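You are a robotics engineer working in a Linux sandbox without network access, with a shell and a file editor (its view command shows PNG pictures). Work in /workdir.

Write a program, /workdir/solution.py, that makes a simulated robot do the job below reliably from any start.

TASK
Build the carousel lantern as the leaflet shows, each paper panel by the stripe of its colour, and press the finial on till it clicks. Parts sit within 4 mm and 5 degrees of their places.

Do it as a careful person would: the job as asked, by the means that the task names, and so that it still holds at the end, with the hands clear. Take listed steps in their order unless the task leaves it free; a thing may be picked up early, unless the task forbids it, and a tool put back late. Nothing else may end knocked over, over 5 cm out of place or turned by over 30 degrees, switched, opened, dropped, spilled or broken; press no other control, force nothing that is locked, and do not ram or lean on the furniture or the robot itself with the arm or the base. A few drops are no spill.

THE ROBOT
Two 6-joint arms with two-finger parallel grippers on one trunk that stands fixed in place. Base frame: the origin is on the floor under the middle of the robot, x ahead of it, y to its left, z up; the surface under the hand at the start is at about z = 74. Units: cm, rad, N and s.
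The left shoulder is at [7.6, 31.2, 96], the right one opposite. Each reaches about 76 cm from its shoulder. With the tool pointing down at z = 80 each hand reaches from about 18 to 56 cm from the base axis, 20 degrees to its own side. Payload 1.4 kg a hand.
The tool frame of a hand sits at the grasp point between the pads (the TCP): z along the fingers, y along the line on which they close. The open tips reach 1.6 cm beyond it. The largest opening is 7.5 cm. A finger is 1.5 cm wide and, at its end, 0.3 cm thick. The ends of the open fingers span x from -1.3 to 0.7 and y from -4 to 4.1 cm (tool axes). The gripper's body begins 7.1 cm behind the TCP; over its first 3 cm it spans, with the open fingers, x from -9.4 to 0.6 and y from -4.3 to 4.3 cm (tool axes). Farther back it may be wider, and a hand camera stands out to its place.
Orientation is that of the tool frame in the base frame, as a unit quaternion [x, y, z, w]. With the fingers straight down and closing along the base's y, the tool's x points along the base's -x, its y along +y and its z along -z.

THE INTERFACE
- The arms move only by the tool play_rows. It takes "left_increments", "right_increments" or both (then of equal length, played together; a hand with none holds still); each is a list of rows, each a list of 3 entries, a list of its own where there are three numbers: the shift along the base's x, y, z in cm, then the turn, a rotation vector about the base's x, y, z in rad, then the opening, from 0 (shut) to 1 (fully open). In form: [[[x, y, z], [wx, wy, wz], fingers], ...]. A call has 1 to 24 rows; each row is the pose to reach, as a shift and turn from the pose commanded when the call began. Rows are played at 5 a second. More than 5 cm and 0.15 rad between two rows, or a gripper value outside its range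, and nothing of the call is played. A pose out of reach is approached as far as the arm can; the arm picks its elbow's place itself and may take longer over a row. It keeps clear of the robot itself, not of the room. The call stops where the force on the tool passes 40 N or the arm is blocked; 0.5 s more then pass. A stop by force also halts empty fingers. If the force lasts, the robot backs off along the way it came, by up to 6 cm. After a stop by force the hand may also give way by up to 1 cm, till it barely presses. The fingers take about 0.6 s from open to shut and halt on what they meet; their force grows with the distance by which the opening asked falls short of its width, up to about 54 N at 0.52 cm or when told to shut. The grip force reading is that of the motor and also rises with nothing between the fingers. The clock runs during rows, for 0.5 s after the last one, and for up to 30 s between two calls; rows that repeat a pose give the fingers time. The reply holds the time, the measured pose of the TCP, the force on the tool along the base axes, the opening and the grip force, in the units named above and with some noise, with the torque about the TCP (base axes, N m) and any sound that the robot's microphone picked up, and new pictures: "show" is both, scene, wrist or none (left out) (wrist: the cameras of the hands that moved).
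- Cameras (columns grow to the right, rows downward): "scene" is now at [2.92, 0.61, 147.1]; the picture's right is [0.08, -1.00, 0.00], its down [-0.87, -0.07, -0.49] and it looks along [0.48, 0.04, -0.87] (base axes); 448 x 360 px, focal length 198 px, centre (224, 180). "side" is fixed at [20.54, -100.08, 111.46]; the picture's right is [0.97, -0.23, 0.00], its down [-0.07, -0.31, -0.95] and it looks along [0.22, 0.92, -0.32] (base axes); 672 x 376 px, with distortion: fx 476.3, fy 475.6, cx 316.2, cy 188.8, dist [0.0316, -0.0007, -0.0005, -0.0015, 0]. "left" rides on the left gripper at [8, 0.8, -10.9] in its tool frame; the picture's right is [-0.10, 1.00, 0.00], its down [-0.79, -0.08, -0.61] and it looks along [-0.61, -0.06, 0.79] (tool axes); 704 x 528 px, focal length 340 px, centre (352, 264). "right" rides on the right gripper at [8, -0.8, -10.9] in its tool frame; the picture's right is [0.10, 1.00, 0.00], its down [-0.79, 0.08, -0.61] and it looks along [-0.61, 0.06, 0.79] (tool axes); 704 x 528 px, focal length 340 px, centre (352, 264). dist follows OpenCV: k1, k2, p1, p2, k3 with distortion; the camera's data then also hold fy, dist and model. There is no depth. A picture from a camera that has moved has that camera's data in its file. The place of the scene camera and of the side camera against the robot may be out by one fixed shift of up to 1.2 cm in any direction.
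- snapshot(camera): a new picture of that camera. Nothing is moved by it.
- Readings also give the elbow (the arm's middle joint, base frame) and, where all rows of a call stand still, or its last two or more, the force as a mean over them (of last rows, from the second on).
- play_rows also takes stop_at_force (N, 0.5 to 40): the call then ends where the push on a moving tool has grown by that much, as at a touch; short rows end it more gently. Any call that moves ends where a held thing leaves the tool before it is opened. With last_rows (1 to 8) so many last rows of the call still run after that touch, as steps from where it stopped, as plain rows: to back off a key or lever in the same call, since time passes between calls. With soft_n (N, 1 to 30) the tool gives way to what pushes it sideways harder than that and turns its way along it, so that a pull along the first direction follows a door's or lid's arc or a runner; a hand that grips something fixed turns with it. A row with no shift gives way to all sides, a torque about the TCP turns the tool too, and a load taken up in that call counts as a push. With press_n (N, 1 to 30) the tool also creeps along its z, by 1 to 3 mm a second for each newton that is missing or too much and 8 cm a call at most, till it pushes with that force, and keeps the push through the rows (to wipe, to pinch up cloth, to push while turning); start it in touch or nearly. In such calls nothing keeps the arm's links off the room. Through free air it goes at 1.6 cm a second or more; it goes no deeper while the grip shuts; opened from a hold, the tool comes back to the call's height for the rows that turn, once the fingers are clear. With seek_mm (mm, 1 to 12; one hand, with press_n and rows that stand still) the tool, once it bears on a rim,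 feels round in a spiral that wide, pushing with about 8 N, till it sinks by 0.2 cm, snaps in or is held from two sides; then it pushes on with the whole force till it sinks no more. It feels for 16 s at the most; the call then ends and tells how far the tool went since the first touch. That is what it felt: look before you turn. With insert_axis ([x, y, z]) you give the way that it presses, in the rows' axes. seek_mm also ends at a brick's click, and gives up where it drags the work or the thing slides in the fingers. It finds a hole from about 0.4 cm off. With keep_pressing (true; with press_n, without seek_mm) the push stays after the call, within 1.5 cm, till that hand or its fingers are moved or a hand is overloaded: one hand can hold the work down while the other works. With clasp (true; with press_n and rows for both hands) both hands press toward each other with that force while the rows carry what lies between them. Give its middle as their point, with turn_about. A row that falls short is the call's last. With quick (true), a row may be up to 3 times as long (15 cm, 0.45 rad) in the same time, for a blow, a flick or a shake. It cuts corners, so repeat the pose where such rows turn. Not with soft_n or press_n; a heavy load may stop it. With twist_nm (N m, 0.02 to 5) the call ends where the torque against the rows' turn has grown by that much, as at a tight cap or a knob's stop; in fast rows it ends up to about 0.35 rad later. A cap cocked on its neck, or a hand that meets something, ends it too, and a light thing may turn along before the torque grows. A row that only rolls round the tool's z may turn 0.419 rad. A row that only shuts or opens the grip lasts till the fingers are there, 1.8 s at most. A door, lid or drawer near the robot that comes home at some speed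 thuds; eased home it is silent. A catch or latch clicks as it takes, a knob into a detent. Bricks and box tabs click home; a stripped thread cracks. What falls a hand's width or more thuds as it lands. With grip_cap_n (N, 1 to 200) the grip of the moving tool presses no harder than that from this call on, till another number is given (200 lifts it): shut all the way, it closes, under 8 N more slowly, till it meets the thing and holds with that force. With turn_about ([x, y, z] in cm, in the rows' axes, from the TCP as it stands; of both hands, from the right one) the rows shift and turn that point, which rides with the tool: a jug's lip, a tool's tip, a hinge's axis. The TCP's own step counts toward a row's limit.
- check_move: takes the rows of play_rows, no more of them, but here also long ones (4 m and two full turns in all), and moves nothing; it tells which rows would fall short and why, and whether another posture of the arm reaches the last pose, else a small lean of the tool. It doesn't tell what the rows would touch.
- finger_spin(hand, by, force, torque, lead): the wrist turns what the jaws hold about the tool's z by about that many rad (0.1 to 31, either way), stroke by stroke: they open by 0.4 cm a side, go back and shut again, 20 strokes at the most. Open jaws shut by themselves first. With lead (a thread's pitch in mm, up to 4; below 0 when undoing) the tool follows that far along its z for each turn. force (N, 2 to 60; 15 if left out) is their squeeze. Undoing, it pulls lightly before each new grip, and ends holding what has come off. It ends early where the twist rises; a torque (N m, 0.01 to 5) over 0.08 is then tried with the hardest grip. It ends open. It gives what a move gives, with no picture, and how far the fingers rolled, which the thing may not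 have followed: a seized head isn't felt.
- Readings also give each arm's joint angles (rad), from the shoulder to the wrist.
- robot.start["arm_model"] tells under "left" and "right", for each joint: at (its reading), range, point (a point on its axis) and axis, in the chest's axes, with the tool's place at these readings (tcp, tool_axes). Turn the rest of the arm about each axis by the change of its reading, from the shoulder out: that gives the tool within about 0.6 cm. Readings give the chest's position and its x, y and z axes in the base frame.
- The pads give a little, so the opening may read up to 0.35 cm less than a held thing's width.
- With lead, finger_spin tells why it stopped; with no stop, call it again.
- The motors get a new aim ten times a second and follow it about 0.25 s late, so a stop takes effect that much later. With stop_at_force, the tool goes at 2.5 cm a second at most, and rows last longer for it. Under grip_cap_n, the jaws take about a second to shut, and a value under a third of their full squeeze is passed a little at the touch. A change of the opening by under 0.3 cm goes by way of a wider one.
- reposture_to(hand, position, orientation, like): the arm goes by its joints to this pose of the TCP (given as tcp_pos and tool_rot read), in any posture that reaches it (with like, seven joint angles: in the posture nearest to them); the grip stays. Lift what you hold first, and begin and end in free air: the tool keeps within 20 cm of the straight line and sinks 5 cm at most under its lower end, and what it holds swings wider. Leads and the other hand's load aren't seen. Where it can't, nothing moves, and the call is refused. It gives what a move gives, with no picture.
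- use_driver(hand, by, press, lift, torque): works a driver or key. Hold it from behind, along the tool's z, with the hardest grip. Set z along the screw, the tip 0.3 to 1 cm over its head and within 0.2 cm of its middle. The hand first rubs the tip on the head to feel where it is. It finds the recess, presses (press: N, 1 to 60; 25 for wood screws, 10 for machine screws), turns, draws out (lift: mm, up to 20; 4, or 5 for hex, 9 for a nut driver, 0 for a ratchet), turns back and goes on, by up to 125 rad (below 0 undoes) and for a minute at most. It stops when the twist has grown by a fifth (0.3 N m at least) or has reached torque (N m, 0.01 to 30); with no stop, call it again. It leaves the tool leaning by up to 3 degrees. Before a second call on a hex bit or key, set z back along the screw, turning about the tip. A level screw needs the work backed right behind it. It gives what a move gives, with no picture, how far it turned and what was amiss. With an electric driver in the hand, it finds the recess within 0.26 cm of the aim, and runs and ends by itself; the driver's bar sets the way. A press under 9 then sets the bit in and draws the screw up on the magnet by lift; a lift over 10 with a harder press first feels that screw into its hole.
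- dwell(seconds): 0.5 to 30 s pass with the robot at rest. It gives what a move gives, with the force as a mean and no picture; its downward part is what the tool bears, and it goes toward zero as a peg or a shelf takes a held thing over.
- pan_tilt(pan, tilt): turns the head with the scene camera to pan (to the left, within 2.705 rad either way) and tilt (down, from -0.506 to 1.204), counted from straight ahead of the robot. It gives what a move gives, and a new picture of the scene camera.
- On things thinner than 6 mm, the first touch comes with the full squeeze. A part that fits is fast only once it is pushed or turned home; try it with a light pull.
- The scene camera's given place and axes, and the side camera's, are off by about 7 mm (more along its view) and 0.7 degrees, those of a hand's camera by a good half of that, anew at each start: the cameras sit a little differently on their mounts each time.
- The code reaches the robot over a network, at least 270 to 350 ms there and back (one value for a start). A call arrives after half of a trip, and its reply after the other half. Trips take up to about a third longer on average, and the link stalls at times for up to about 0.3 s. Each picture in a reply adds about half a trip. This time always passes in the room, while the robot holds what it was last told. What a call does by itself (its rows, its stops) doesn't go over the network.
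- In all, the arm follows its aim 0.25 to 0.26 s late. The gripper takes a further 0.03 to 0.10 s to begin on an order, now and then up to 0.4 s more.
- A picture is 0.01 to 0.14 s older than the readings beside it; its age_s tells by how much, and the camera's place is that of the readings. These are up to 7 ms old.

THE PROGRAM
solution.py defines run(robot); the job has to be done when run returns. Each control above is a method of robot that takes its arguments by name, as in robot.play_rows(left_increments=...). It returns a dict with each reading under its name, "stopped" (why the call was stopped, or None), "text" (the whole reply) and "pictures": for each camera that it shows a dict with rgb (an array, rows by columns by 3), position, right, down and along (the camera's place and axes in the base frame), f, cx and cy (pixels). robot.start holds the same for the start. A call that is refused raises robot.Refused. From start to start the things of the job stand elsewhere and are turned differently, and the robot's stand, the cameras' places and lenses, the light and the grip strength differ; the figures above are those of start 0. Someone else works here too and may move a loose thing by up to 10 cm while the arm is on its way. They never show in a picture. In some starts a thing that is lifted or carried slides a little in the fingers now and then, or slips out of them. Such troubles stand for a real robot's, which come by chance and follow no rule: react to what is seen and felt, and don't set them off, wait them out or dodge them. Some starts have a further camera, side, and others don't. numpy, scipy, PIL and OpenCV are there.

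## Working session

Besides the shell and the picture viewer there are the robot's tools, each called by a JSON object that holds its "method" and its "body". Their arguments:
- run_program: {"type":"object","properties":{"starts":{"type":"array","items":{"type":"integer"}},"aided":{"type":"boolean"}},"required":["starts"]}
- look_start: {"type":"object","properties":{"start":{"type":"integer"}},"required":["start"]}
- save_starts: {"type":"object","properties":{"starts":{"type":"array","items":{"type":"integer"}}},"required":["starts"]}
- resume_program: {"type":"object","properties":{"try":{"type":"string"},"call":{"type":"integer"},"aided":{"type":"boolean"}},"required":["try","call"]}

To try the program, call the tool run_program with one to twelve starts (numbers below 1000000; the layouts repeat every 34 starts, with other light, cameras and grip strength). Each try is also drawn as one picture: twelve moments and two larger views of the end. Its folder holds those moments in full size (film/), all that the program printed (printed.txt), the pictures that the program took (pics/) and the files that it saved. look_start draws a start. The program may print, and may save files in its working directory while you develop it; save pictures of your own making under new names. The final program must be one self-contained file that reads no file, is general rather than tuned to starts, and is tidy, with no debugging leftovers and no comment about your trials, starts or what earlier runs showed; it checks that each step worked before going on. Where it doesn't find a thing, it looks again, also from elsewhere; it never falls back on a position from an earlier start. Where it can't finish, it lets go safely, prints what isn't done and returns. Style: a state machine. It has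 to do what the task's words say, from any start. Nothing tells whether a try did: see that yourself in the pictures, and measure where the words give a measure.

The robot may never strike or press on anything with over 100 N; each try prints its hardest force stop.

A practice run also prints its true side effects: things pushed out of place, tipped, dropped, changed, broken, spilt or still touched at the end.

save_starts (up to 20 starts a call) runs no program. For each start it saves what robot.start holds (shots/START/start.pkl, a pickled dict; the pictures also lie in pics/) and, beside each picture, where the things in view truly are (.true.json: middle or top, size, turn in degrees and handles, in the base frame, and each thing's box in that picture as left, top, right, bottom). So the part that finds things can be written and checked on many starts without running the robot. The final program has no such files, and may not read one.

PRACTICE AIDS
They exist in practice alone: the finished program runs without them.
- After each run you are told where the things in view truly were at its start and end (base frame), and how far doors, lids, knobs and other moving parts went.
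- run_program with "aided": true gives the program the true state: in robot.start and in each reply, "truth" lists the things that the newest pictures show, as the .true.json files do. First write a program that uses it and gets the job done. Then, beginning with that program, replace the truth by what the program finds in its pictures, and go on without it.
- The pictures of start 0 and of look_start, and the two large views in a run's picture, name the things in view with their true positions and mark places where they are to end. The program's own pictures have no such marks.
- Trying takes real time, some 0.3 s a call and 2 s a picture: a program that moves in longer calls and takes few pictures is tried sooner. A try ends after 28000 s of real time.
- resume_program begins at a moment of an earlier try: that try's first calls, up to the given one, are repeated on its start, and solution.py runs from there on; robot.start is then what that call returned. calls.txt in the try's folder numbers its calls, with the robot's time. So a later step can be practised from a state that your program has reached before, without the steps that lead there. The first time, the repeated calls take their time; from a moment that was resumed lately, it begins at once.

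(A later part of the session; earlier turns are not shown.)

```bash
cd /workdir; cat src/arm.py
```

```text
# ---------------------------------------------------------------- one arm

OPEN = 7.5
BACKLASH = np.array([3.6, 1.4, 0.4, 0.4, 1.9, 1.0]) * 1e-3
FRICTION = np.array([7.0, 21.0, 16.0, 14.0, 10.0, 9.0]) * 1e-3      # how far a joint trails its aim
DROOP = np.array([0.0, -3.0, -2.5, 0.0, 0.0, 0.0]) * 1e-3            # the aim at which a joint is unstrained
PULSE = np.array([15.0, 31.0, 22.0, 21.0, 16.0, 12.0]) * 1e-3       # the least pulse of the aim that moves a joint
PULSE_GAIN = np.array([0.35, 0.58, 0.5, 0.47, 0.36, 0.25])          # the share of the rest that the joint follows
SCATTER = np.array([1.8, 2.5, 2.7, 1.5, 1.1, 0.8]) * 1e-3           # how far it is off after a pulse
STIFFNESS = np.array([80.0, 80.0, 80.0, 10.0, 10.0, 10.0]) * 100    # N cm / rad
FEELERS = [1, 3, 4]
SAG = np.array([0.9, 1.1, 4.5, 13.0]) * 1e-3
SLACK = 2e-3
BENDING = np.array([3.0, 2.5, 2.0, 3.0, 5.0, 2.0]) * 1e-3


def finger_balls():
    """Balls that fill a finger whose pad is the plane y = 0."""
    rows = []
    for z, radius in ((1.38, 0.22), (0.95, 0.22), (0.5, 0.25), (0.0, 0.25), (-0.5, 0.28), (-1.1, 0.35),
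                      (-1.8, 0.5), (-2.7, 0.7), (-3.8, 0.95), (-5.0, 1.1), (-6.1, 1.15)):
        far = np.interp(z, (-5.1, -4.1, -1.8, 0.0, 1.6), (-9.5, -6.3, -3.2, -1.5, -0.6)) + radius
        count = int((0.7 - radius - far) / (1.5 * radius)) + 2
        rows += [(x, radius, z, radius) for x in np.linspace(far, 0.7 - radius, count)]
    return np.array(rows)


FINGER_BALLS = finger_balls()
PALM_BALLS = np.array([(x, y, -8.4, 1.5) for x in (-0.9, -3.2, -5.6, -7.9) for y in (-3.2, -1.1, 1.1, 3.2)]
                      + [(-0.1, y, -6.8, 0.85) for y in np.linspace(-3.6, 3.6, 9)]
                      + [(x, y, -7.1, 0.9) for x in (-1.6, -3.1, -4.6, -6.1, -7.6) for y in (-1.3, 0, 1.3)]
                      + [(-4.4, 0, -11.5, 3.2), (-4.4, 0, -14.5, 3.1), (-4.4, 0, -17.5, 3.1)]
                      + [(x, 0, -13.2 + 0.1 * x, 0.9) for x in (0.0, 1.7, 3.4, 5.1)])


def gravity_torques(hand, q):
    _, p, axes = chain(hand, q)
    centres = np.array([(p[1] + p[2]) / 2, (p[2] + p[3]) / 2, (p[3] + p[4]) / 2, p[4] - 5.3 * axes[5]])
    weights = np.array([1.5, 1.0, 0.45, 1.2]) * 0.0981
    levers = [weights[j - 1:] @ (centres[j - 1:] - p[j]) for j in range(1, 5)]
    return np.array([lever[0] * axis[1] - lever[1] * axis[0] for lever, axis in zip(levers, axes[1:])])


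def moved_balls(T, balls):
    return np.column_stack([apply(T, balls[:, :3]), balls[:, 3]])


class Arm:
    """What an arm's readings mean, and how to aim it so that it truly arrives."""

    def __init__(self, rig, hand):
        self.rig, self.world, self.hand = rig, rig.world, hand
        self.world.arms.append(self)
        self.mount = Body(self.world, hand + " mount")
        self.world.put(self.mount, pose(shoulder(hand)), [1.5, 1.5, 1.0, 0.007, 0.007, 0.0])
        self.slots = self.world.reserve(self, 22)
        self.errors = np.concatenate([np.zeros(6), SAG, BACKLASH, np.zeros(6)])
        sigma = np.concatenate([[0.025, 0.025, 0.025, 0.05, 0.04, 0.05], 0.4 * SAG + 4e-4,
                                0.25 * BACKLASH + 2e-4, [SLACK] * 6])
        self.world.covariance[self.slots, self.slots] = np.diag(sigma ** 2)
        self.camera = Body(self.world, hand + " camera")
        self.world.put(self.camera, camera_mount(hand), [0.25, 0.25, 0.6, 0.008, 0.008, 0.008], self)
        self.read = self.joints_in(rig.robot.start)
        self.aim = self.read.copy()
        self.play, self.lean = np.zeros(6), np.zeros(6)
        self.trail, self.pulse = np.array([DROOP + FRICTION, DROOP - FRICTION]), np.array([PULSE, PULSE])
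        self.grip, self.opening, self.held = OPEN, OPEN, None
        self.refresh()
        self.world.measure(None, self, self.tool, np.diag([1.5, 1.5, 1.5, 0, 0, 0]), np.zeros(6))

    # ---- as a node of the world

    def basis(self, q, play):
        G = np.zeros((6, 22))
        G[:, :6] = G[:, 16:] = np.eye(6)
        G[1:5, 6:10] = np.diag(gravity_torques(self.hand, q))
        G[:, 10:16] = -np.diag(play)
        return G

    def refresh(self):
        G = self.basis(self.read, self.play)
        self.joints = self.read + G @ self.errors
        self.offset = self.mount.local @ pose(-shoulder(self.hand))
        self.tool, points, axes = self.chain(self.joints)
        self.twists = np.vstack([np.cross(points, axes).T, axes.T]) @ G

    def chain(self, q):
        T, points, axes = chain(self.hand, q)
        return self.offset @ T, apply(self.offset, points), axes @ self.offset[:3, :3].T

    def tool_at(self, q):
        return self.offset @ forward(self.hand, q)

    def joints_for(self, tool):
        return inverse(self.hand, inv(self.offset) @ tool)

    def margin(self, q):
        """How much room the joints have in this true posture; negative when it is out of reach."""
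        return -1.0 if q is None else joint_margin(q - self.joints + self.read)

    def pose(self):
        return self.tool

    def jacobian(self):
        J = self.mount.jacobian()
        J[:, self.slots] = self.twists
        return J

    def correct(self, step):
        self.errors += step[self.slots]
        self.refresh()

    def hand_balls(self, opening):
        fingers = [(FINGER_BALLS + [0, opening / 2, 0, 0]) * [1, side, 1, 1] for side in (-1, 1)]
        return np.vstack(fingers + [PALM_BALLS, [8.3, 0.8 * SIDE[self.hand], -12.2, 2.0]])

    def balls(self, q=None, local=None):
        """Balls that fill the arm, and those given in the tool's frame, with these joints."""
        T, p, axes = self.chain(self.joints if q is None else q)
        links = [(*(p[1] + share * (p[2] - p[1])), 4.5) for share in (0.5, 0.75, 1.0)]
        links += [(*(p[3] + share * (p[2] + 5.0 * UP - p[3])), 4.2) for share in (0.0, 0.2, 0.4, 0.6, 0.8, 1.0)]
        links.append((*(p[4] + 7.0 * axes[4] + 0.3 * (p[3] - p[4])), 4.6))
        return np.vstack([moved_balls(T, self.hand_balls(self.opening) if local is None else local), links])

    # ---- readings

    def joints_in(self, reply):
        """The joints as read, from all that a reply tells of them."""
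        q = joints_from_reading(self.hand, reply[self.hand + "_joint angles"])
        T = forward(self.hand, q)
        turn = Rotation.from_quat(reply[self.hand + "_tool_rot"]).as_matrix()
        miss = np.concatenate([reply[self.hand + "_tcp_pos"] - T[:3, 3], rotvec(turn @ T[:3, :3].T)])
        trust = np.repeat([1 / 0.015, 1 / 0.0014], 3)
        J = jacobian(self.hand, q) * trust[:, None]
        return q + np.linalg.solve(J.T @ J + np.eye(6) / 0.0012 ** 2, J.T @ (miss * trust))

    def note(self, read, play=None):
        """Takes in a new reading; what the model cannot explain fades as the arm moves on."""
        change = read - self.read
        self.play = np.clip(self.play + change / BACKLASH, -1, 1) if play is None else play
        keep = math.exp(-np.abs(change).max() / 0.3)
        slack = slice(self.slots.stop - 6, self.slots.stop)
        P = self.world.covariance
        P[slack] *= keep
        P[:, slack] *= keep
        P[slack, slack] += np.diag((1 - keep ** 2) * SLACK ** 2 + np.minimum(0.15 * np.abs(change), 5e-4) ** 2)
        self.errors[16:] *= keep
        self.read = read
        self.refresh()

    def calm(self):
        """The aim that leaves all joints at rest where they are."""
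        return self.read + self.trail.mean(0)

    # ---- moving

    def send(self, aims, **options):
        """Plays rows that aim at these joints; false if the arm was stopped or fell short."""
        for k in range(0, len(aims), 24):
            start = forward(self.hand, self.aim)
            poses = [forward(self.hand, q) for q in aims[k:k + 24]]
            rows = [[(T[:3, 3] - start[:3, 3]).tolist(), rotvec(T[:3, :3] @ start[:3, :3].T).tolist(),
                     self.grip / OPEN] for T in poses]
            self.reply = self.rig.call("play_rows", **{self.hand + "_increments": rows}, **options)
            self.aim = aims[k:k + 24][-1].copy()
            if self.reply["stopped"] or "out of reach" in self.reply["text"]:
                self.note(self.joints_in(self.reply))
                self.aim, self.lean = self.read.copy(), np.zeros(6)
                if not self.reply["stopped"]:
                    self.aim_anew()
                return False
        return True

    def aim_anew(self):
        """After a move that fell short the robot's aim is not known: this sets it to where the arm is."""
        T = forward(self.hand, self.aim)
        with contextlib.suppress(self.rig.robot.Refused):
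            self.rig.call("reposture_to", hand=self.hand, position=T[:3, 3].tolist(),
                          orientation=Rotation.from_matrix(T[:3, :3]).as_quat().tolist(),
                          like=list(self.reply[self.hand + "_joint angles"]))

    def in_steps(self, aims):
        """The same aims, with rows put in between where one would be too long."""
        rows, last = [], self.aim
        for q in np.clip(aims, JOINT_LOW + 0.003, JOINT_HIGH - 0.003):
            A, B = forward(self.hand, last), forward(self.hand, q)
            count = int(max(distance(A, B) / 4.8, angle(A, B) / 0.144)) + 1
            rows += [last + (q - last) * (k + 1) / count for k in range(count)]
            last = q
        return rows

    def follow(self, path, rest=1, free=True):
        """Takes the true joints along a path, a row for each point, leading each joint by its friction."""
        aims, last, play = [], self.joints, self.play.copy()
        edge, stretch = last.copy(), np.zeros(6)
        for q in path:
            going = np.abs(q - edge) > 0.0015
            lean = np.where(going, np.sign(q - edge), self.lean)
            stretch = np.where(lean == self.lean, stretch, 0.0) + np.abs(q - last)
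            edge = np.where(going, q, edge)
            play, self.lean, last = np.where(going, lean, play), lean, q
            aims.append(q - self.basis(q, play) @ self.errors + ((1 + np.outer([1, -1], lean)) * self.trail).mean(0))
        before = self.read
        if not self.send(self.in_steps(aims + [aims[-1]] * rest)):
            return False
        read = self.joints_in(self.reply)
        self.note(read, np.where(stretch > 0.012, play, np.clip(self.play + (read - before) / BACKLASH, -1, 1)))
        if free:
            which = (self.lean < 0).astype(int), np.arange(6)
            news = np.clip(self.aim - self.read - self.trail[which], -0.5 * FRICTION, 0.5 * FRICTION)
            self.trail[which] += 0.2 * (stretch > 0.03) * news
        else:
            self.strained()
        return True

    def strained(self):
        """A push bends the arm in ways that its readings do not show."""
        slack = slice(self.slots.stop - 6, self.slots.stop)
        self.world.covariance[slack, slack] += np.diag(np.square(BENDING))

    def line(self, goals, step):
        """The joints along straight ways of the tool through these poses, or None if they leave the arm's reach."""
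        path = []
        for start, goal in zip([self.tool] + goals, goals):
            count = int(max(distance(start, goal) / step, angle(start, goal) / (0.04 * step))) + 1
            path += [self.joints_for(between(start, goal, (k + 1) / count)) for k in range(count)]
        return path if min(map(self.margin, path)) > min(0.0, self.margin(self.joints) - 0.01) else None

    def glide(self, goals, step, free=True):
        path = self.line(goals, step)
        return path is not None and self.follow(path, free=free)

    def nudge(self, change):
        """Knocks some joints on by small steps, with one short pulse of their aims, and leaves all calm."""
        way = np.sign(change) * (np.abs(change) > 3e-4)
        wanted = np.abs(way) * (change + BACKLASH * (way - self.play))
        which = (way < 0).astype(int), np.arange(6)
        calm, before = self.calm(), self.read
        self.lean = np.zeros(6)
        if not self.send(self.in_steps([calm, calm + way * self.pulse[which] + wanted / PULSE_GAIN, calm + wanted])):
            return False
        self.note(self.joints_in(self.reply))
        log('    nudge', wanted * 1e3, (self.read - before) * 1e3, self.pulse[which] * 1e3)  #D
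        short = way * (wanted - self.read + before) / PULSE_GAIN
        self.pulse[which] = np.clip(self.pulse[which] + 0.3 * short, 0.6 * PULSE, 1.6 * PULSE)
        return True

    def levers(self, point):
        """How a frame that rides on the tool shifts and turns with each joint."""
        J = jacobian(self.hand, self.joints)
        J[:3] -= hat(self.tool[:3, :3] @ point[:3, 3]) @ J[3:]
        return J

    def fall(self, point):
        """The shift of such a frame when the shoulder alone lowers it by 1 cm."""
        J = self.levers(point)
        return -J[:3, 1] / J[2, 1]

    def miss(self, point, goal, tolerance, height=0.0):
        """How far such a frame is from its goal, and what each joint does about it, in tolerances.

        With a height, it is to be so far up the arc on which the shoulder would lower it to the goal.
        """
        here, skew = self.tool @ point, np.eye(6)
        error = np.concatenate([goal[:3, 3] - here[:3, 3], rotvec(goal[:3, :3] @ here[:3, :3].T)])
        if height:
            error[:3] -= height * self.fall(point)
            skew[:2, 2] = self.fall(point)[:2]
        weigh = np.kron(np.eye(2), goal[:3, :3].T) @ skew / np.asarray(tolerance, float)[:, None]
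        return weigh @ error, weigh @ self.levers(point)

    def is_at(self, *target):
        return np.abs(self.miss(*target)[0]).max() <= 1.0

    def settle(self, *target, tries=5):
        """Nudges the joints that help most until the frame is within the tolerance (in the goal's axes)."""
        for _ in range(tries):
            if self.is_at(*target):
                break
            error, J = self.miss(*target)
            options = []
            for used in list(itertools.product((0.0, 1.0), repeat=6))[1:]:
                A = J * used
                change = np.linalg.solve(A.T @ A + np.eye(6) / 0.03 ** 2, A.T @ error)
                change *= min(1.0, 0.03 / max(np.abs(change).max(), 1e-9))
                risk = np.square(A).sum(0) @ (SCATTER ** 2 + np.square(0.25 * change))
                options.append((np.square(error - A @ change).sum() + risk, change))
            left, change = cheapest(options)
            if left > 0.85 * error @ error or not self.nudge(change):
                break
        return self.is_at(*target)

    def feel(self, point, shifts, step=0.2):
        """Takes such a frame through small shifts with only the shoulder and the soft wrist, ready for a touch."""
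        J, path, last = self.levers(point)[:3, FEELERS], [], np.zeros(3)
        for shift in shifts:
            for s in np.linspace(last, shift, int(np.linalg.norm(shift - last) / step) + 2)[1:]:
                path.append(self.joints + np.eye(6)[:, FEELERS] @ np.linalg.solve(J, s))
            last = shift
        self.lean = np.zeros(6)
        return self.follow(path, free=False)

    def press(self, point, force):
        """Pushes such a frame down with about this force."""
        push = -force * self.levers(point)[2] / STIFFNESS
        if self.send(self.in_steps([self.calm() + push + FRICTION * np.sign(push) * [0, 1, 1, 0, 0, 0]] * 3)):
            self.note(self.joints_in(self.reply))
        self.strained()

    def relax(self):
        """Takes the strain off the joints, so that the hand will not jump when it lets go."""
        self.lean = np.zeros(6)
        if self.send(self.in_steps([self.calm()])):
            self.note(self.joints_in(self.reply))

    def fingers(self, width, force=None):
        """Opens or shuts the grip to this width, with the arm at rest."""
        self.grip = min(width, OPEN)
        options = {} if force is None else {"grip_cap_n": force}
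        if self.send([self.aim] * (4 if width == 0.0 else 2), **options):
            self.note(self.joints_in(self.reply))


class Rig:
    """The robot with its two arms and its cameras."""

    def __init__(self, robot):
        self.robot, self.world = robot, World()
        self.arms = [Arm(self, hand) for hand in HANDS]
        self.head = Body(self.world, "scene camera")
        self.has_clicked = False

    def listen(self, reply):
        sounds = [line for line in reply["text"].splitlines() if line.startswith("heard")]
        self.has_clicked |= any("snap" in sound or "click" in sound for sound in sounds)
        return reply

    def call(self, name, **arguments):
        reply = self.listen(getattr(self.robot, name)(**arguments))
        for arm in self.arms:
            arm.opening = float(reply[arm.hand + "_opening"])
            if arm.hand + "_increments" not in arguments:
                read = arm.joints_in(reply)
                if distance(forward(arm.hand, read), forward(arm.hand, arm.read)) > 0.06:
                    arm.note(read)
        return reply

    def other(self, arm):
        return self.arms[1 - self.arms.index(arm)]

    def look(self, arm):
        data = self.listen(self.robot.snapshot(camera=arm.hand))["pictures"][arm.hand]
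        read = inverse(arm.hand, camera_pose(data) @ inv(camera_mount(arm.hand)))
        if read is not None and np.abs(read - arm.read).max() < 0.05:
            arm.note(read)
        rail = [(0.3, y, z) for y in np.linspace(-3, 3, 13) for z in (-7.6, -8.2, -8.8)]
        return Picture(self.world, arm.camera, data, apply(arm.tool, rail))

    def look_from_above(self):
        data = self.robot.snapshot(camera="scene")["pictures"]["scene"]
        self.world.put(self.head, camera_pose(data), [0.5, 0.5, 0.8, 0.012, 0.012, 0.012])
        slab = [(x, y, 86.0) for x in range(6, 15, 2) for y in range(-16, 17, 4)]
        return Picture(self.world, self.head, data, np.array(slab))
```

```bash
cd /workdir; cat src/vision.py; cat lg.sh
```

```text
# ---------------------------------------------------------------- pictures

def tone_match(hsv, tone):
    """How well (0 to 1) colours fit tones, given as rows of TONE_TABLE."""
    off = np.abs((hsv[..., 0] - tone[..., 0] + 180.0) % 360.0 - 180.0)
    fit = np.minimum((tone[..., 1] - off) / 6.0,
                     np.minimum(hsv[..., 1] - tone[..., 2], hsv[..., 2] - tone[..., 4]) / 0.1)
    fit = np.minimum(fit, np.minimum(tone[..., 3] - hsv[..., 1], tone[..., 5] - hsv[..., 2]) / 0.1)
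    return np.clip(fit + 0.5, 0.0, 1.0)


def open_ended(table):
    table = table.copy()
    table[:, [2, 4]] -= table[:, [2, 4]] <= 0.0
    table[:, [3, 5]] += table[:, [3, 5]] >= 1.0
    return table


TONE_LIMITS = open_ended(TONE_TABLE)
LEAST_OUTLINE, SEARCH_REACH = 45.0, 40.0      # pixels
SURPRISE = 25.0                               # the misfit beyond which a thing counts as moved
FAIR_FIT, GOOD_FIT, FINE_FIT = 0.4, 0.62, 0.72      # shares of an outline that lie on edges of the picture
NEAREST = 6.5                                 # nearer edges are not used


def sample(image, uv, border=0.0):
    uv = uv.astype(np.float32)
    return cv2.remap(image, uv[..., 0], uv[..., 1], cv2.INTER_LINEAR, borderValue=border)


def camera_pose(data):
    axes = np.array([data["right"], data["down"], data["along"]], float).T
    return pose(data["position"], Rotation.from_matrix(axes).as_matrix())


class Picture:
    """A picture, and the finding and measuring of things in it."""

    def __init__(self, world, camera, data, grey_part):
        self.world, self.camera = world, camera
        self.focal, self.centre = data["f"], np.array([data["cx"] - 0.5, data["cy"] - 0.5])
        rgb = np.asarray(data["rgb"], np.float32) / 255.0
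        self.size = np.array(rgb.shape[1::-1])
        grey = self.project(apply(inv(camera.pose()), grey_part))
        cast = np.median(sample(rgb, np.clip(grey, 1, self.size - 2)[None])[0], 0) + 0.02
        burnt = np.clip((rgb.min(2, keepdims=True) - 0.85) / 0.1, 0.0, 1.0)
        self.rgb = rgb * (burnt + (1 - burnt) * np.clip(cast[1] / cast, 0.87, 1.15) ** 0.8).astype(np.float32)
        self.hsv = cv2.cvtColor(self.rgb, cv2.COLOR_RGB2HSV)
        self.maps = {}

    def project(self, points):
        return points[..., :2] / np.maximum(points[..., 2:], 0.5) * self.focal + self.centre

    def inside(self, uv, border=4):
        return ((uv > border) & (uv < self.size - 1 - border)).all(-1)

    def tone_map(self, tone, blur):
        key = (tone, round(blur, 1))
        if key not in self.maps:
            if (tone, 0) not in self.maps:
                self.maps[tone, 0] = tone_match(self.hsv, TONE_LIMITS[tone])
            self.maps[key] = cv2.GaussianBlur(self.maps[tone, 0], (0, 0), max(blur, 0.3))
        return self.maps[key]

    def hidden(self, points, body):
        """Which of these points the arms hide, or things other than this body and its riders."""
        eye = self.camera.pose()[:3, 3]
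        others = Solids([(b.shape, b.pose()) for b in self.world.things() if not b.rides_on(body)])
        balls = np.vstack([arm.balls() for arm in self.world.arms])
        balls = balls[np.linalg.norm(balls[:, :3] - eye, axis=1) > balls[:, 3] + 2.5]
        return others.hide(points, eye, 0.04) | balls_hide(balls, points, eye, 0.15)

    def frames(self, points):
        seen = apply(inv(self.camera.pose()), points)
        return self.inside(self.project(seen), 10) & (seen[:, 2] > 6.0)

    def overlooks(self, points):
        """Which of these points are near enough, and seen steeply enough, to tell a small part there."""
        rays = self.camera.pose()[:3, 3] - points
        length = np.linalg.norm(rays, axis=-1)
        return (length < 46.0) & (rays[..., 2] > 0.42 * length)

    # ---- the search by colour

    def colour_score(self, spots, poses, blur):
        """For many poses of a body in the camera's frame: how well its spots' colours fit (up to 1)."""
        score = np.zeros(len(poses))
        for k in range(0, len(poses), 10000):
            some = poses[k:k + 10000].astype(np.float32)
            uv = self.project(spots[:, :3].astype(np.float32) @ some[:, :3, :3].transpose(0, 2, 1) + some[:, None, :3, 3])
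            for tone in np.unique(spots[:, 3]).astype(int):
                alike = spots[:, 3] == tone
                score[k:k + 10000] += sample(self.tone_map(tone, blur), uv[:, alike], 0.1) @ spots[alike, 4]
        return score / np.maximum(spots[:, 4], 0.0).sum()

    def likeliest(self, body, poses, step, is_possible, count=4):
        """The few possible poses, some steps apart, at which the colours fit best and the body would be in sight."""
        seen, spots = inv(self.camera.pose()) @ poses, spots_of(body)
        own = spots[spots[:, 4] > 0, :3]
        middles = seen[:, :3, :3] @ own.mean(0) + seen[:, :3, 3]
        framed = self.inside(self.project(middles)) & (middles[:, 2] > 6.0)
        if not framed.any():
            return []
        poses, middles, found = poses[framed], middles[framed], []
        score = self.colour_score(spots, seen[framed], min(0.3 * step * self.focal / np.median(middles[:, 2]), 5.0))
        for _ in range(60):
            k = score.argmax()
            if len(found) == count or score[k] < 0.25:
                break
            is_fit = is_possible(poses[k]) and self.hidden(apply(poses[k], own), body).mean() < 0.7
            found += [(float(score[k]), poses[k])] * bool(is_fit)
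            score[np.linalg.norm(middles - middles[k], axis=1) < 2.0 * is_fit + 1.1 * step] = 0.0
        return found

    def colour_fit(self, spots, seen, doubt):
        """The best fit by colour near a pose in the camera's frame, and its score."""
        root = np.linalg.cholesky(doubt)
        g = np.eye(3)[:2] @ seen[:3, :3] * self.focal / max(seen[2, 3], 5.0)
        rows = np.vstack([np.hstack([np.tile(v, (len(spots), 1)), np.cross(spots[:, :3], v)]) for v in g]) @ root
        spread = rows.T @ rows / len(rows)
        width = max(math.sqrt(np.trace(spread)) / 2, 1.0)
        tries = RANDOM.normal(size=(1500, 6)) * 1.3
        while True:
            twists = tries @ root.T
            poses = np.tile(np.eye(4), (len(tries), 1, 1))
            poses[:, :3, :3] = Rotation.from_rotvec(twists[:, 3:]).as_matrix()
            poses[:, :3, 3] = twists[:, :3] + np.cross(twists[:, 3:], twists[:, :3]) / 2
            poses = seen @ poses
            score = self.colour_score(spots, poses, min(width / 2, 6.0) if width > 1.0 else 0.5)
            order = np.argsort(0.004 * np.square(tries).sum(1) - score)
            if width <= 1.0:
                return poses[order[0]], float(score[order[0]])
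            width /= 1.4
            jitter = np.linalg.cholesky(np.linalg.inv(4 * np.eye(6) + 3 * spread / width ** 2))
            tries = np.repeat(tries[order[:25]], 24, 0) + RANDOM.normal(size=(600, 6)) @ jitter.T

    # ---- the measuring by edges

    def outline(self, body, seen):
        """The edge points of a body and its snug riders that are in sight when it has this pose in the camera's frame."""
        eye, family, edges = inv(seen)[:3, 3], body.family(), []
        for k, (member, T) in enumerate(family):
            if member is body or member.is_snug:
                own = member.shape.edges(apply(inv(T), eye))
                edges.append(np.hstack([apply(T, own[:, :3]), own[:, 3:6] @ T[:3, :3].T, own[:, 6:9] @ T[:3, :3].T,
                                        own[:, 9:] + [0, 300 * k]]))
        edges = np.vstack(edges)
        edges = edges[~Solids([(member.shape, T) for member, T in family]).hide(edges[:, :3], eye, -0.015)]
        points, whole = apply(seen, edges[:, :3]), np.linalg.norm(edges[:, 3:6], axis=1).sum()
        edges = edges[self.inside(self.project(points)) & (np.linalg.norm(points, axis=1) > NEAREST) & (points[:, 2] > 3.0)]
        edges = edges[~self.hidden(apply(self.camera.pose() @ seen, edges[:, :3]), body)]
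        return Outline(self, edges, seen, np.linalg.norm(edges[:, 3:6], axis=1).sum() / max(whole, 1e-6))

    def fit(self, body, prior, doubt):
        """The body's pose in the camera's frame by its edges, with the outline there; None if it is out of sight."""
        seen, search = prior, doubt
        outline = self.outline(body, seen)
        if outline.length() < LEAST_OUTLINE:
            return None
        if outline.spread(search) > SEARCH_REACH / 3:
            spots = spots_of(body)
            spots = spots[~self.hidden(apply(self.camera.pose() @ prior, spots[:, :3]), body)]
            if np.maximum(spots[:, 4], 0.0).sum() > 3.0:
                seen = self.colour_fit(spots, seen, doubt)[0]
                search = np.linalg.inv(np.linalg.inv(doubt) + outline.stiffness() / 3.0 ** 2)
                outline = self.outline(body, seen)
        for _ in range(2):
            if outline.length() >= LEAST_OUTLINE and outline.spread(search) > 1.0:
                seen = seen @ screw(outline.best_shift(search, SEARCH_REACH))
                search = np.linalg.inv(np.linalg.inv(search) + outline.stiffness() / 1.0 ** 2)
                outline = self.outline(body, seen)
        if outline.length() < LEAST_OUTLINE:
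            return None
        firmness = np.linalg.inv(doubt)
        for width in (1.6, 1.2, 0.9, 0.7):
            information, pull, _ = outline.match(width)
            seen = seen @ screw(np.linalg.solve(information + firmness, pull + firmness @ unscrew(inv(seen) @ prior)))
            outline = Outline(self, outline.edges, seen, outline.share)
        return seen, outline

    def locate(self, body):
        """Measures a body where it is thought to be, give or take its leeway, and updates the world with it.

        Gives True if it is there, False if it is not, and None where too little of it is in sight.
        """
        near, far = body.leeway()
        sighting = Sighting(self, body, near)
        if sighting.seen is None:
            return None
        if sighting.is_telling and (sighting.found < GOOD_FIT or sighting.has_moved):
            wider = Sighting(self, body, near + far)
            better = 1.1 if wider.far < 4.5 else 2.0
            if wider.is_telling and wider.found > FINE_FIT and wider.matched > better * sighting.matched:
                sighting = wider
        self.last = (sighting.found, sighting.surprise, sighting.matched / max(sighting.found, 0.01), sighting.share, sighting.far)  #D
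        if not sighting.is_telling and (sighting.has_moved or sighting.found < GOOD_FIT):
            return None
        if sighting.found < (GOOD_FIT if sighting.has_moved else FAIR_FIT):
            return False
        sighting.take_in(sighting.has_moved)
        return True


def spots_of(body):
    """The coloured spots of a body and its riders."""
    return np.vstack([np.hstack([apply(T, member.shape.spots[:, :3]), member.shape.spots[:, 3:]])
                      for member, T in body.family()])


class Sighting:
    """What a picture tells of a body that may have moved by so much (a covariance) since it was last seen."""

    def __init__(self, picture, body, leeway):
        self.picture, self.body, self.leeway = picture, body, leeway
        self.seen, self.found, self.far, self.is_telling = None, 0.0, 0.0, False
        prior = inv(picture.camera.pose()) @ body.pose()
        doubt = body.world.doubt(picture.camera, body)
        fit = picture.fit(body, prior, doubt + leeway)
        if fit is not None:
            self.seen, outline = fit
            self.outline = outline
            self.information, self.pull, self.found = outline.match(0.7)
            told = self.information @ unscrew(inv(prior) @ self.seen) + self.pull
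            step = np.linalg.solve(self.information + np.linalg.inv(doubt + leeway), told)
            surprise = told @ (step - np.linalg.solve(self.information + np.linalg.inv(doubt), told))
            self.has_moved, self.matched = surprise > SURPRISE, self.found * outline.length()
            self.far = math.sqrt(step @ np.linalg.solve(doubt + leeway, step))      # in standard deviations
            self.is_telling = outline.length() > LEAST_OUTLINE * (1.5 if outline.share > 0.3 else 11.0)
            self.surprise, self.share = surprise, outline.share  #D

    def colour(self):
        """How well the colours fit where the outline was found."""
        spots = spots_of(self.body)
        points = apply(self.picture.camera.pose() @ self.seen, spots[:, :3])
        spots = spots[self.picture.frames(points) & ~self.picture.hidden(points, self.body)]
        return float(self.picture.colour_score(spots, self.seen[None], 0.5)[0]) if (spots[:, 4] > 0).any() else 0.0

    def take_in(self, has_moved):
        world, slots = self.body.world, self.body.slots
        if has_moved:
            world.covariance[slots, slots] += self.leeway
        world.measure(self.picture.camera, self.body, self.seen, self.information, self.pull)


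class Outline:
    """Edge points as a picture shows them, and how they would move with the body."""

    def __init__(self, picture, edges, seen, share):
        self.picture, self.edges, self.share = picture, edges, share      # share: how much of the body is in sight
        R, points = seen[:3, :3], apply(seen, edges[:, :3])
        self.uv = picture.project(points)
        along = (picture.project(points + 0.01 * edges[:, 3:6] @ R.T) - self.uv) * 100.0
        self.step = np.linalg.norm(along, axis=1) + 1e-9
        self.along = along / self.step[:, None]
        self.normal = self.along[:, ::-1] * [-1.0, 1.0]
        inward = picture.project(points + 0.01 * edges[:, 6:9] @ R.T) - self.uv
        self.normal *= np.where((inward * self.normal).sum(1) < 0.0, -1.0, 1.0)[:, None]
        tilt = -(self.normal * points[:, :2]).sum(1) / points[:, 2]
        g = np.column_stack([self.normal, tilt]) @ R * (picture.focal / points[:, 2:])
        self.rows = np.hstack([g, np.cross(edges[:, :3], g)])
        self.flaw = np.square(0.012 * picture.focal / points[:, 2])      # the shape's own error, in square pixels
        self.number = np.unique(edges[:, 10], return_inverse=True)[1]
        self.weight = np.minimum(self.step, 5.0) / np.maximum(self.crowd(), 1.0) ** 3

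    def crowd(self):
        """More than 1 for points that lie too near to another edge to be told from it."""
        crowd = np.ones(len(self.uv))
        if len(self.uv):
            i, j = cKDTree(self.uv).query_pairs(5.0, output_type="ndarray").T
            close = ((self.number[i] != self.number[j]) & (np.abs((self.along[i] * self.along[j]).sum(1)) > 0.9)
                     & (np.abs(((self.uv[i] - self.uv[j]) * self.normal[i]).sum(1)) < 2.2))
            crowd[i[close]] = crowd[j[close]] = 2.0
        return crowd

    def length(self):
        return float(self.weight.sum())

    def stands_out(self):
        """The share of the outline that has its tone on the inner side alone."""
        tones = TONE_LIMITS[self.edges[:, 9].astype(int)]
        inner, outer = (tone_match(sample(self.picture.hsv, np.rint(self.uv + by * self.normal)[None])[0], tones)
                        for by in (2.5, -3.0))
        return float(self.weight @ (inner * (1 - outer))) / self.length()

    def stiffness(self):
        return (self.rows.T * self.weight) @ self.rows / self.length()

    def spread(self, doubt):
        return math.sqrt(np.percentile(((self.rows @ doubt) * self.rows).sum(1), 90))

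    def profiles(self, reach, step, some=slice(None)):
        """Across each edge point: offsets, the contrast there, and how much it looks like this edge."""
        pad = int(round(2.0 / step))
        count = int(math.ceil(reach / step))
        offsets = np.arange(-count - pad, count + pad + 1) * step
        uv = self.uv[some, None] + offsets[:, None] * self.normal[some, None]
        colours = sum(sample(self.picture.rgb, uv + shift * self.along[some, None]) for shift in (-1.2, 0, 1.2)) / 3
        rise = colours[:, pad + 1:len(offsets) - pad + 1] - colours[:, pad - 1:-pad - 1]
        contrast = np.linalg.norm(rise, axis=2) / (2 * step) * self.picture.inside(uv[:, pad:-pad], 1)
        tone = tone_match(cv2.cvtColor(colours[:, 2 * pad:], cv2.COLOR_RGB2HSV),
                          TONE_LIMITS[self.edges[some, 9].astype(int), None])
        peak = contrast >= cv2.dilate(contrast, np.ones((1, 3), np.uint8))
        self.blind = (colours.min((1, 2)) > 0.85) | (colours.max((1, 2)) < 0.07)
        return offsets[pad:-pad], contrast, peak * contrast / (contrast + 0.03) * (0.3 + 0.7 * tone)

    def best_shift(self, doubt, reach):
        """The twist within this doubt that lays the outline best on the picture's edges."""
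        some = np.unique(np.searchsorted(np.cumsum(self.weight), (np.arange(220) + 0.5) * self.length() / 220))
        root = np.linalg.cholesky(doubt)
        rows = self.rows[some] @ root
        width = min(self.spread(doubt), reach / 3)
        offsets, _, likeness = self.profiles(3.5 * width + 2.0, 1.0, some)
        likeness = np.square(likeness).astype(np.float32)
        spread = rows.T @ rows / len(rows)
        tries = np.vstack([np.zeros(6), RANDOM.normal(size=(2500, 6)) * 1.2])
        width = max(width / 2.5, 0.8)
        while True:
            span = int(2 * width) + 1
            padded = np.pad(likeness, ((0, 0), (span, span)))
            table = np.max([padded[:, k:k + len(offsets)] * math.exp(-0.5 * ((k - span) / width) ** 2)
                            for k in range(2 * span + 1)], 0)
            at = np.clip(np.rint(tries @ rows.T - offsets[0]).astype(int), 0, len(offsets) - 1)
            score = table[np.arange(len(rows)), at].mean(1) - 0.004 * np.square(tries).sum(1)
            best = tries[np.argsort(-score)[:30]]
            if width <= 0.6:
                return root @ best[0]
            width /= 1.35
            jitter = np.linalg.cholesky(np.linalg.inv(4 * np.eye(6) + 2 * spread / width ** 2))
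            tries = np.vstack([best, np.repeat(best, 25, 0) + RANDOM.normal(size=(750, 6)) @ jitter.T])

    def match(self, width):
        """What the nearest edges in the picture tell of the pose, and the share of points that have one."""
        offsets, contrast, likeness = self.profiles(2.5 * width + 0.5, 0.5)
        at = (likeness * np.exp(-0.5 * (offsets / (1.5 * width)) ** 2))[:, 1:-1].argmax(1) + 1
        k = np.arange(len(at))
        a, b, c = contrast[k, at - 1], contrast[k, at], contrast[k, at + 1]
        self.miss = offsets[at] + np.clip(0.25 * (a - c) / np.minimum(a - 2 * b + c, -1e-6), -0.3, 0.3)
        self.sure = np.clip((likeness[k, at] - 0.1) / 0.3, 0.0, 1.0)
        weight = self.weight * self.sure / (1 + (self.miss / (0.6 * width)) ** 2) ** 2 / (4.0 * (0.35 ** 2 + self.flaw))
        rows = np.column_stack([self.rows, self.miss])
        shared = np.zeros((self.number.max() + 1, 7))
        np.add.at(shared, self.number, rows * weight[:, None])
        common = 0.25 ** 2 + np.bincount(self.number, self.flaw) / np.bincount(self.number)
        total = (rows.T * weight) @ rows - (shared.T / (np.bincount(self.number, weight) + 1 / common)) @ shared
        hits = self.sure * (np.abs(self.miss) < 0.9)
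        found = float(self.weight @ hits / (self.weight @ (1 - 0.7 * self.blind * (1 - hits))))
        return total[:6, :6], total[:6, 6], found
awk -v a=$2 -v b=$3 '$1>=a && $1<=b' runs/${B:-015}_start$1/log.txt | grep -E "==|>>|TROUBLE|way |pick|held|MISS|regain|dragged|grip|FOUND|find|NOTE.*(reach|stopped)$4" | grep -v -E "== (FIT|SEAT|RECOVER|CHECK)" | cut -c1-170
```

```bash
cd /workdir; grep -n -i "finial" runs/015_start24/log.txt | cut -c1-200 | head -120
```

```text
37:  32     guess finial [(0.49, 37.0, -38.0), (0.33, 37.0, -41.0)]
38:  32     guess finial [(0.54, 38.0, -37.0), (0.41, 37.0, -43.0), (0.33, 45.0, -49.0)]
47:  37     guess finial [(0.49, 37.0, -40.0), (0.39, 38.0, -37.0), (0.38, 36.0, -43.0), (0.28, 45.0, -49.0)]
48:  37     guess finial [(0.58, 36.0, -42.0), (0.51, 37.0, -39.0), (0.44, 35.0, -45.0), (0.3, 39.0, -33.0)]
58:  42     guess finial [(0.26, 54.0, -27.0)]
59:  42     guess finial [(0.32, 53.0, -27.0)]
68:  54     guess finial []
69:  54     guess finial []
76:  60     guess finial []
77:  60     guess finial []
86:  65     guess finial [(0.28, 58.0, 23.0)]
87:  65     guess finial [(0.39, 58.0, 23.0)]
97:  74     guess finial [(0.26, 76.0, 21.0)]
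98:  74     guess finial []
112:  82     guess finial []
113:  82     guess finial []
122:  89     guess finial [(0.38, 59.0, 28.0)]
123:  89     guess finial []
140: 135     guess finial [(0.38, 37.0, -41.0), (0.34, 38.0, -37.0), (0.31, 44.0, -49.0)]
141: 135     guess finial [(0.48, 36.0, -43.0), (0.47, 43.0, -51.0), (0.4, 39.0, -40.0)]
150: 147     guess finial []
151: 147     guess finial []
158: 160     guess finial []
159: 160     guess finial []
164: 177     guess finial [(0.55, 39.0, -38.0), (0.4, 71.0, 23.0), (0.39, 71.0, 34.0), (0.36, 71.0, 26.0)]
165: 177     guess finial [(0.49, 38.0, -37.0)]
166: 177     guess finial [(0.55, 39.0, -38.0), (0.4, 71.0, 23.0), (0.39, 71.0, 34.0), (0.36, 71.0, 26.0)]
167: 177     guess finial [(0.49, 38.0, -37.0)]
168: 177 find finial [ 38.6 -38.2  76.5]
175: 185     guess finial [(0.58, 38.0, -38.0), (0.33, 51.0, -43.0), (0.29, 52.0, -40.0)]
176: 185     guess finial [(0.6, 37.0, -40.0), (0.41, 51.0, -42.0), (0.34, 51.0, -42.0)]
177: 185 find finial [ 74.  -30.   75.7]
180: 195     guess finial []
181: 195     guess finial []
182: 195 find finial [70.6 22.6 75.7]
188: 216     guess finial []
189: 216     guess finial []
190: 216 find finial [ 47.  -42.   76.5]
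199: 230     guess finial [(0.76, 38.0, -38.0), (0.66, 39.0, -32.0), (0.56, 39.0, -35.0), (0.49, 40.0, -29.0)]
200: 230     guess finial [(0.86, 38.0, -37.0), (0.85, 40.0, -29.0), (0.78, 39.0, -37.0), (0.68, 39.0, -29.0)]
201: 230 find finial [70.6 33.8 75.7]
204: 256     guess finial []
205: 256     guess finial []
206: 256 find finial [ 74.  -24.   75.7]
209: 264     guess finial []
210: 264     guess finial []
211: 264 find finial [ 74.  -36.   75.7]
214: 271     guess finial []
215: 271     guess finial []
216: 271 find finial [ 53.  -42.   76.5]
221: 279     guess finial [(0.62, 37.0, -39.0), (0.35, 51.0, -40.0), (0.29, 40.0, -38.0), (0.27, 44.0, -37.0)]
222: 279     guess finial [(0.66, 35.0, -40.0), (0.35, 46.0, -38.0), (0.32, 38.0, -38.0), (0.26, 50.0, -46.0)]
228: 279     FOUND finial 0.56 -0.03 False mm[382.6 -385.0 752.2] deg[142.3 23.9 -88.7]
235: 293     guess finial [(0.53, 38.0, -38.0), (0.34, 51.0, -45.0), (0.32, 47.0, -45.0)]
236: 293     guess finial [(0.62, 37.0, -38.0), (0.33, 47.0, -48.0), (0.32, 54.0, -45.0)]
243: 293     FOUND finial 0.73 -0.15 False mm[385.5 -385.1 751.0] deg[1.1 -24.2 -5.2]
251: 300     guess finial [(0.63, 38.0, -39.0), (0.38, 53.0, -41.0), (0.37, 39.0, -37.0), (0.26, 55.0, -40.0)]
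252: 300     guess finial [(0.7, 39.0, -37.0), (0.42, 56.0, -41.0), (0.38, 52.0, -41.0), (0.38, 40.0, -34.0)]
254: 300     FOUND finial 0.55 0.07 False mm[374.8 -383.7 763.6] deg[-30.8 115.4 32.2]
260: 314     guess finial [(0.52, 38.0, -38.0), (0.33, 37.0, -41.0), (0.29, 47.0, -49.0)]
261: 314     guess finial [(0.54, 37.0, -38.0), (0.4, 47.0, -50.0), (0.3, 38.0, -38.0)]
265: 314     FOUND finial 0.94 -0.29 False mm[376.1 -383.9 750.0] deg[-1.6 0.1 0.3]
271: 320     guess finial [(0.65, 38.0, -39.0), (0.47, 39.0, -41.0), (0.28, 41.0, -44.0)]
272: 320     guess finial [(0.71, 39.0, -41.0), (0.57, 41.0, -42.0), (0.41, 40.0, -43.0), (0.3, 38.0, -37.0)]
273: 320     see finial 0.83 chi 3 len 188 sh 0.89 far 1.3 mm[0.1 -2.0 -2.1] deg[0.9 -0.2 -1.6]
274: 320 find finial [ 74.  -18.   75.7]
277: 330     guess finial []
278: 330     guess finial []
279: 330 find finial [ 62.  -24.   75.7]
285: 335     guess finial [(0.41, 54.0, -14.0)]
286: 335     guess finial [(0.32, 53.0, -14.0)]
289: 335     FOUND finial 0.52 0.05 False mm[510.8 -151.3 781.9] deg[-6.1 89.9 6.1]
297: 341     guess finial [(0.58, 52.0, -13.0), (0.51, 51.0, -18.0)]
298: 341     guess finial [(0.57, 51.0, -12.0), (0.55, 51.0, -17.0), (0.28, 50.0, -23.0)]
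299: 341     MISS finial 0.09 chi 1 len 169 sh 1.00 far 0.6 
300: 341 find finial [ 74.  -12.   75.7]
303: 352     guess finial []
304: 352     guess finial []
305: 352 find finial [ 44.  -42.   76.5]
311: 358     guess finial [(0.38, 39.0, -42.0)]
312: 358     guess finial [(0.46, 39.0, -41.0), (0.27, 39.0, -45.0)]
313: 358 find finial [ 62.  -51.   76.5]
318: 364     guess finial []
319: 364     guess finial []
320: 364 find finial [ 65.  -12.   75.7]
326: 374     guess finial []
327: 374     guess finial []
328: 374 find finial [ 38.  -48.   76.5]
335: 380     guess finial [(0.54, 38.0, -38.0)]
336: 380     guess finial [(0.51, 36.0, -39.0), (0.34, 48.0, -44.0), (0.31, 47.0, -25.0), (0.25, 54.0, -25.0)]
337: 380 find finial [ 74.  -30.   75.7]
340: 390     guess finial []
341: 390     guess finial []
2008:1922     guess finial []
2009:1922     guess finial []
2022:1938     guess finial []
2023:1938     guess finial []
2333:2220 == FIND finial cpu 490.63
2334:2220 find finial [ 51.1 -15.2  78.2]
2339:2234     guess finial []
2340:2234     guess finial [(0.28, 47.0, -17.0)]
2344:2254     guess finial [(0.53, 39.0, -38.0)]
2345:2254     guess finial [(0.48, 38.0, -37.0)]
2346:2254     guess finial [(0.53, 39.0, -38.0)]
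2347:2254     guess finial [(0.48, 38.0, -37.0)]
2348:2254 find finial [ 38.6 -38.2  76.5]
2354:2262     guess finial []
2355:2262     guess finial []
2356:2262 find finial [ 59.  -15.   78.5]
2360:2272     guess finial []
2361:2272     guess finial []
2362:2272 find finial [ 53.  -21.   78.5]
2368:2286     guess finial [(0.3, 51.0, -22.0)]
2369:2286     guess finial [(0.37, 52.0, -21.0)]
2370:2286 find finial [ 47.  -12.   78.5]
2375:2300     guess finial []
2376:2300     guess finial []
2377:2300 find finial [ 59.  -21.   75.7]
2382:2310     guess finial []
2383:2310     guess finial []
```

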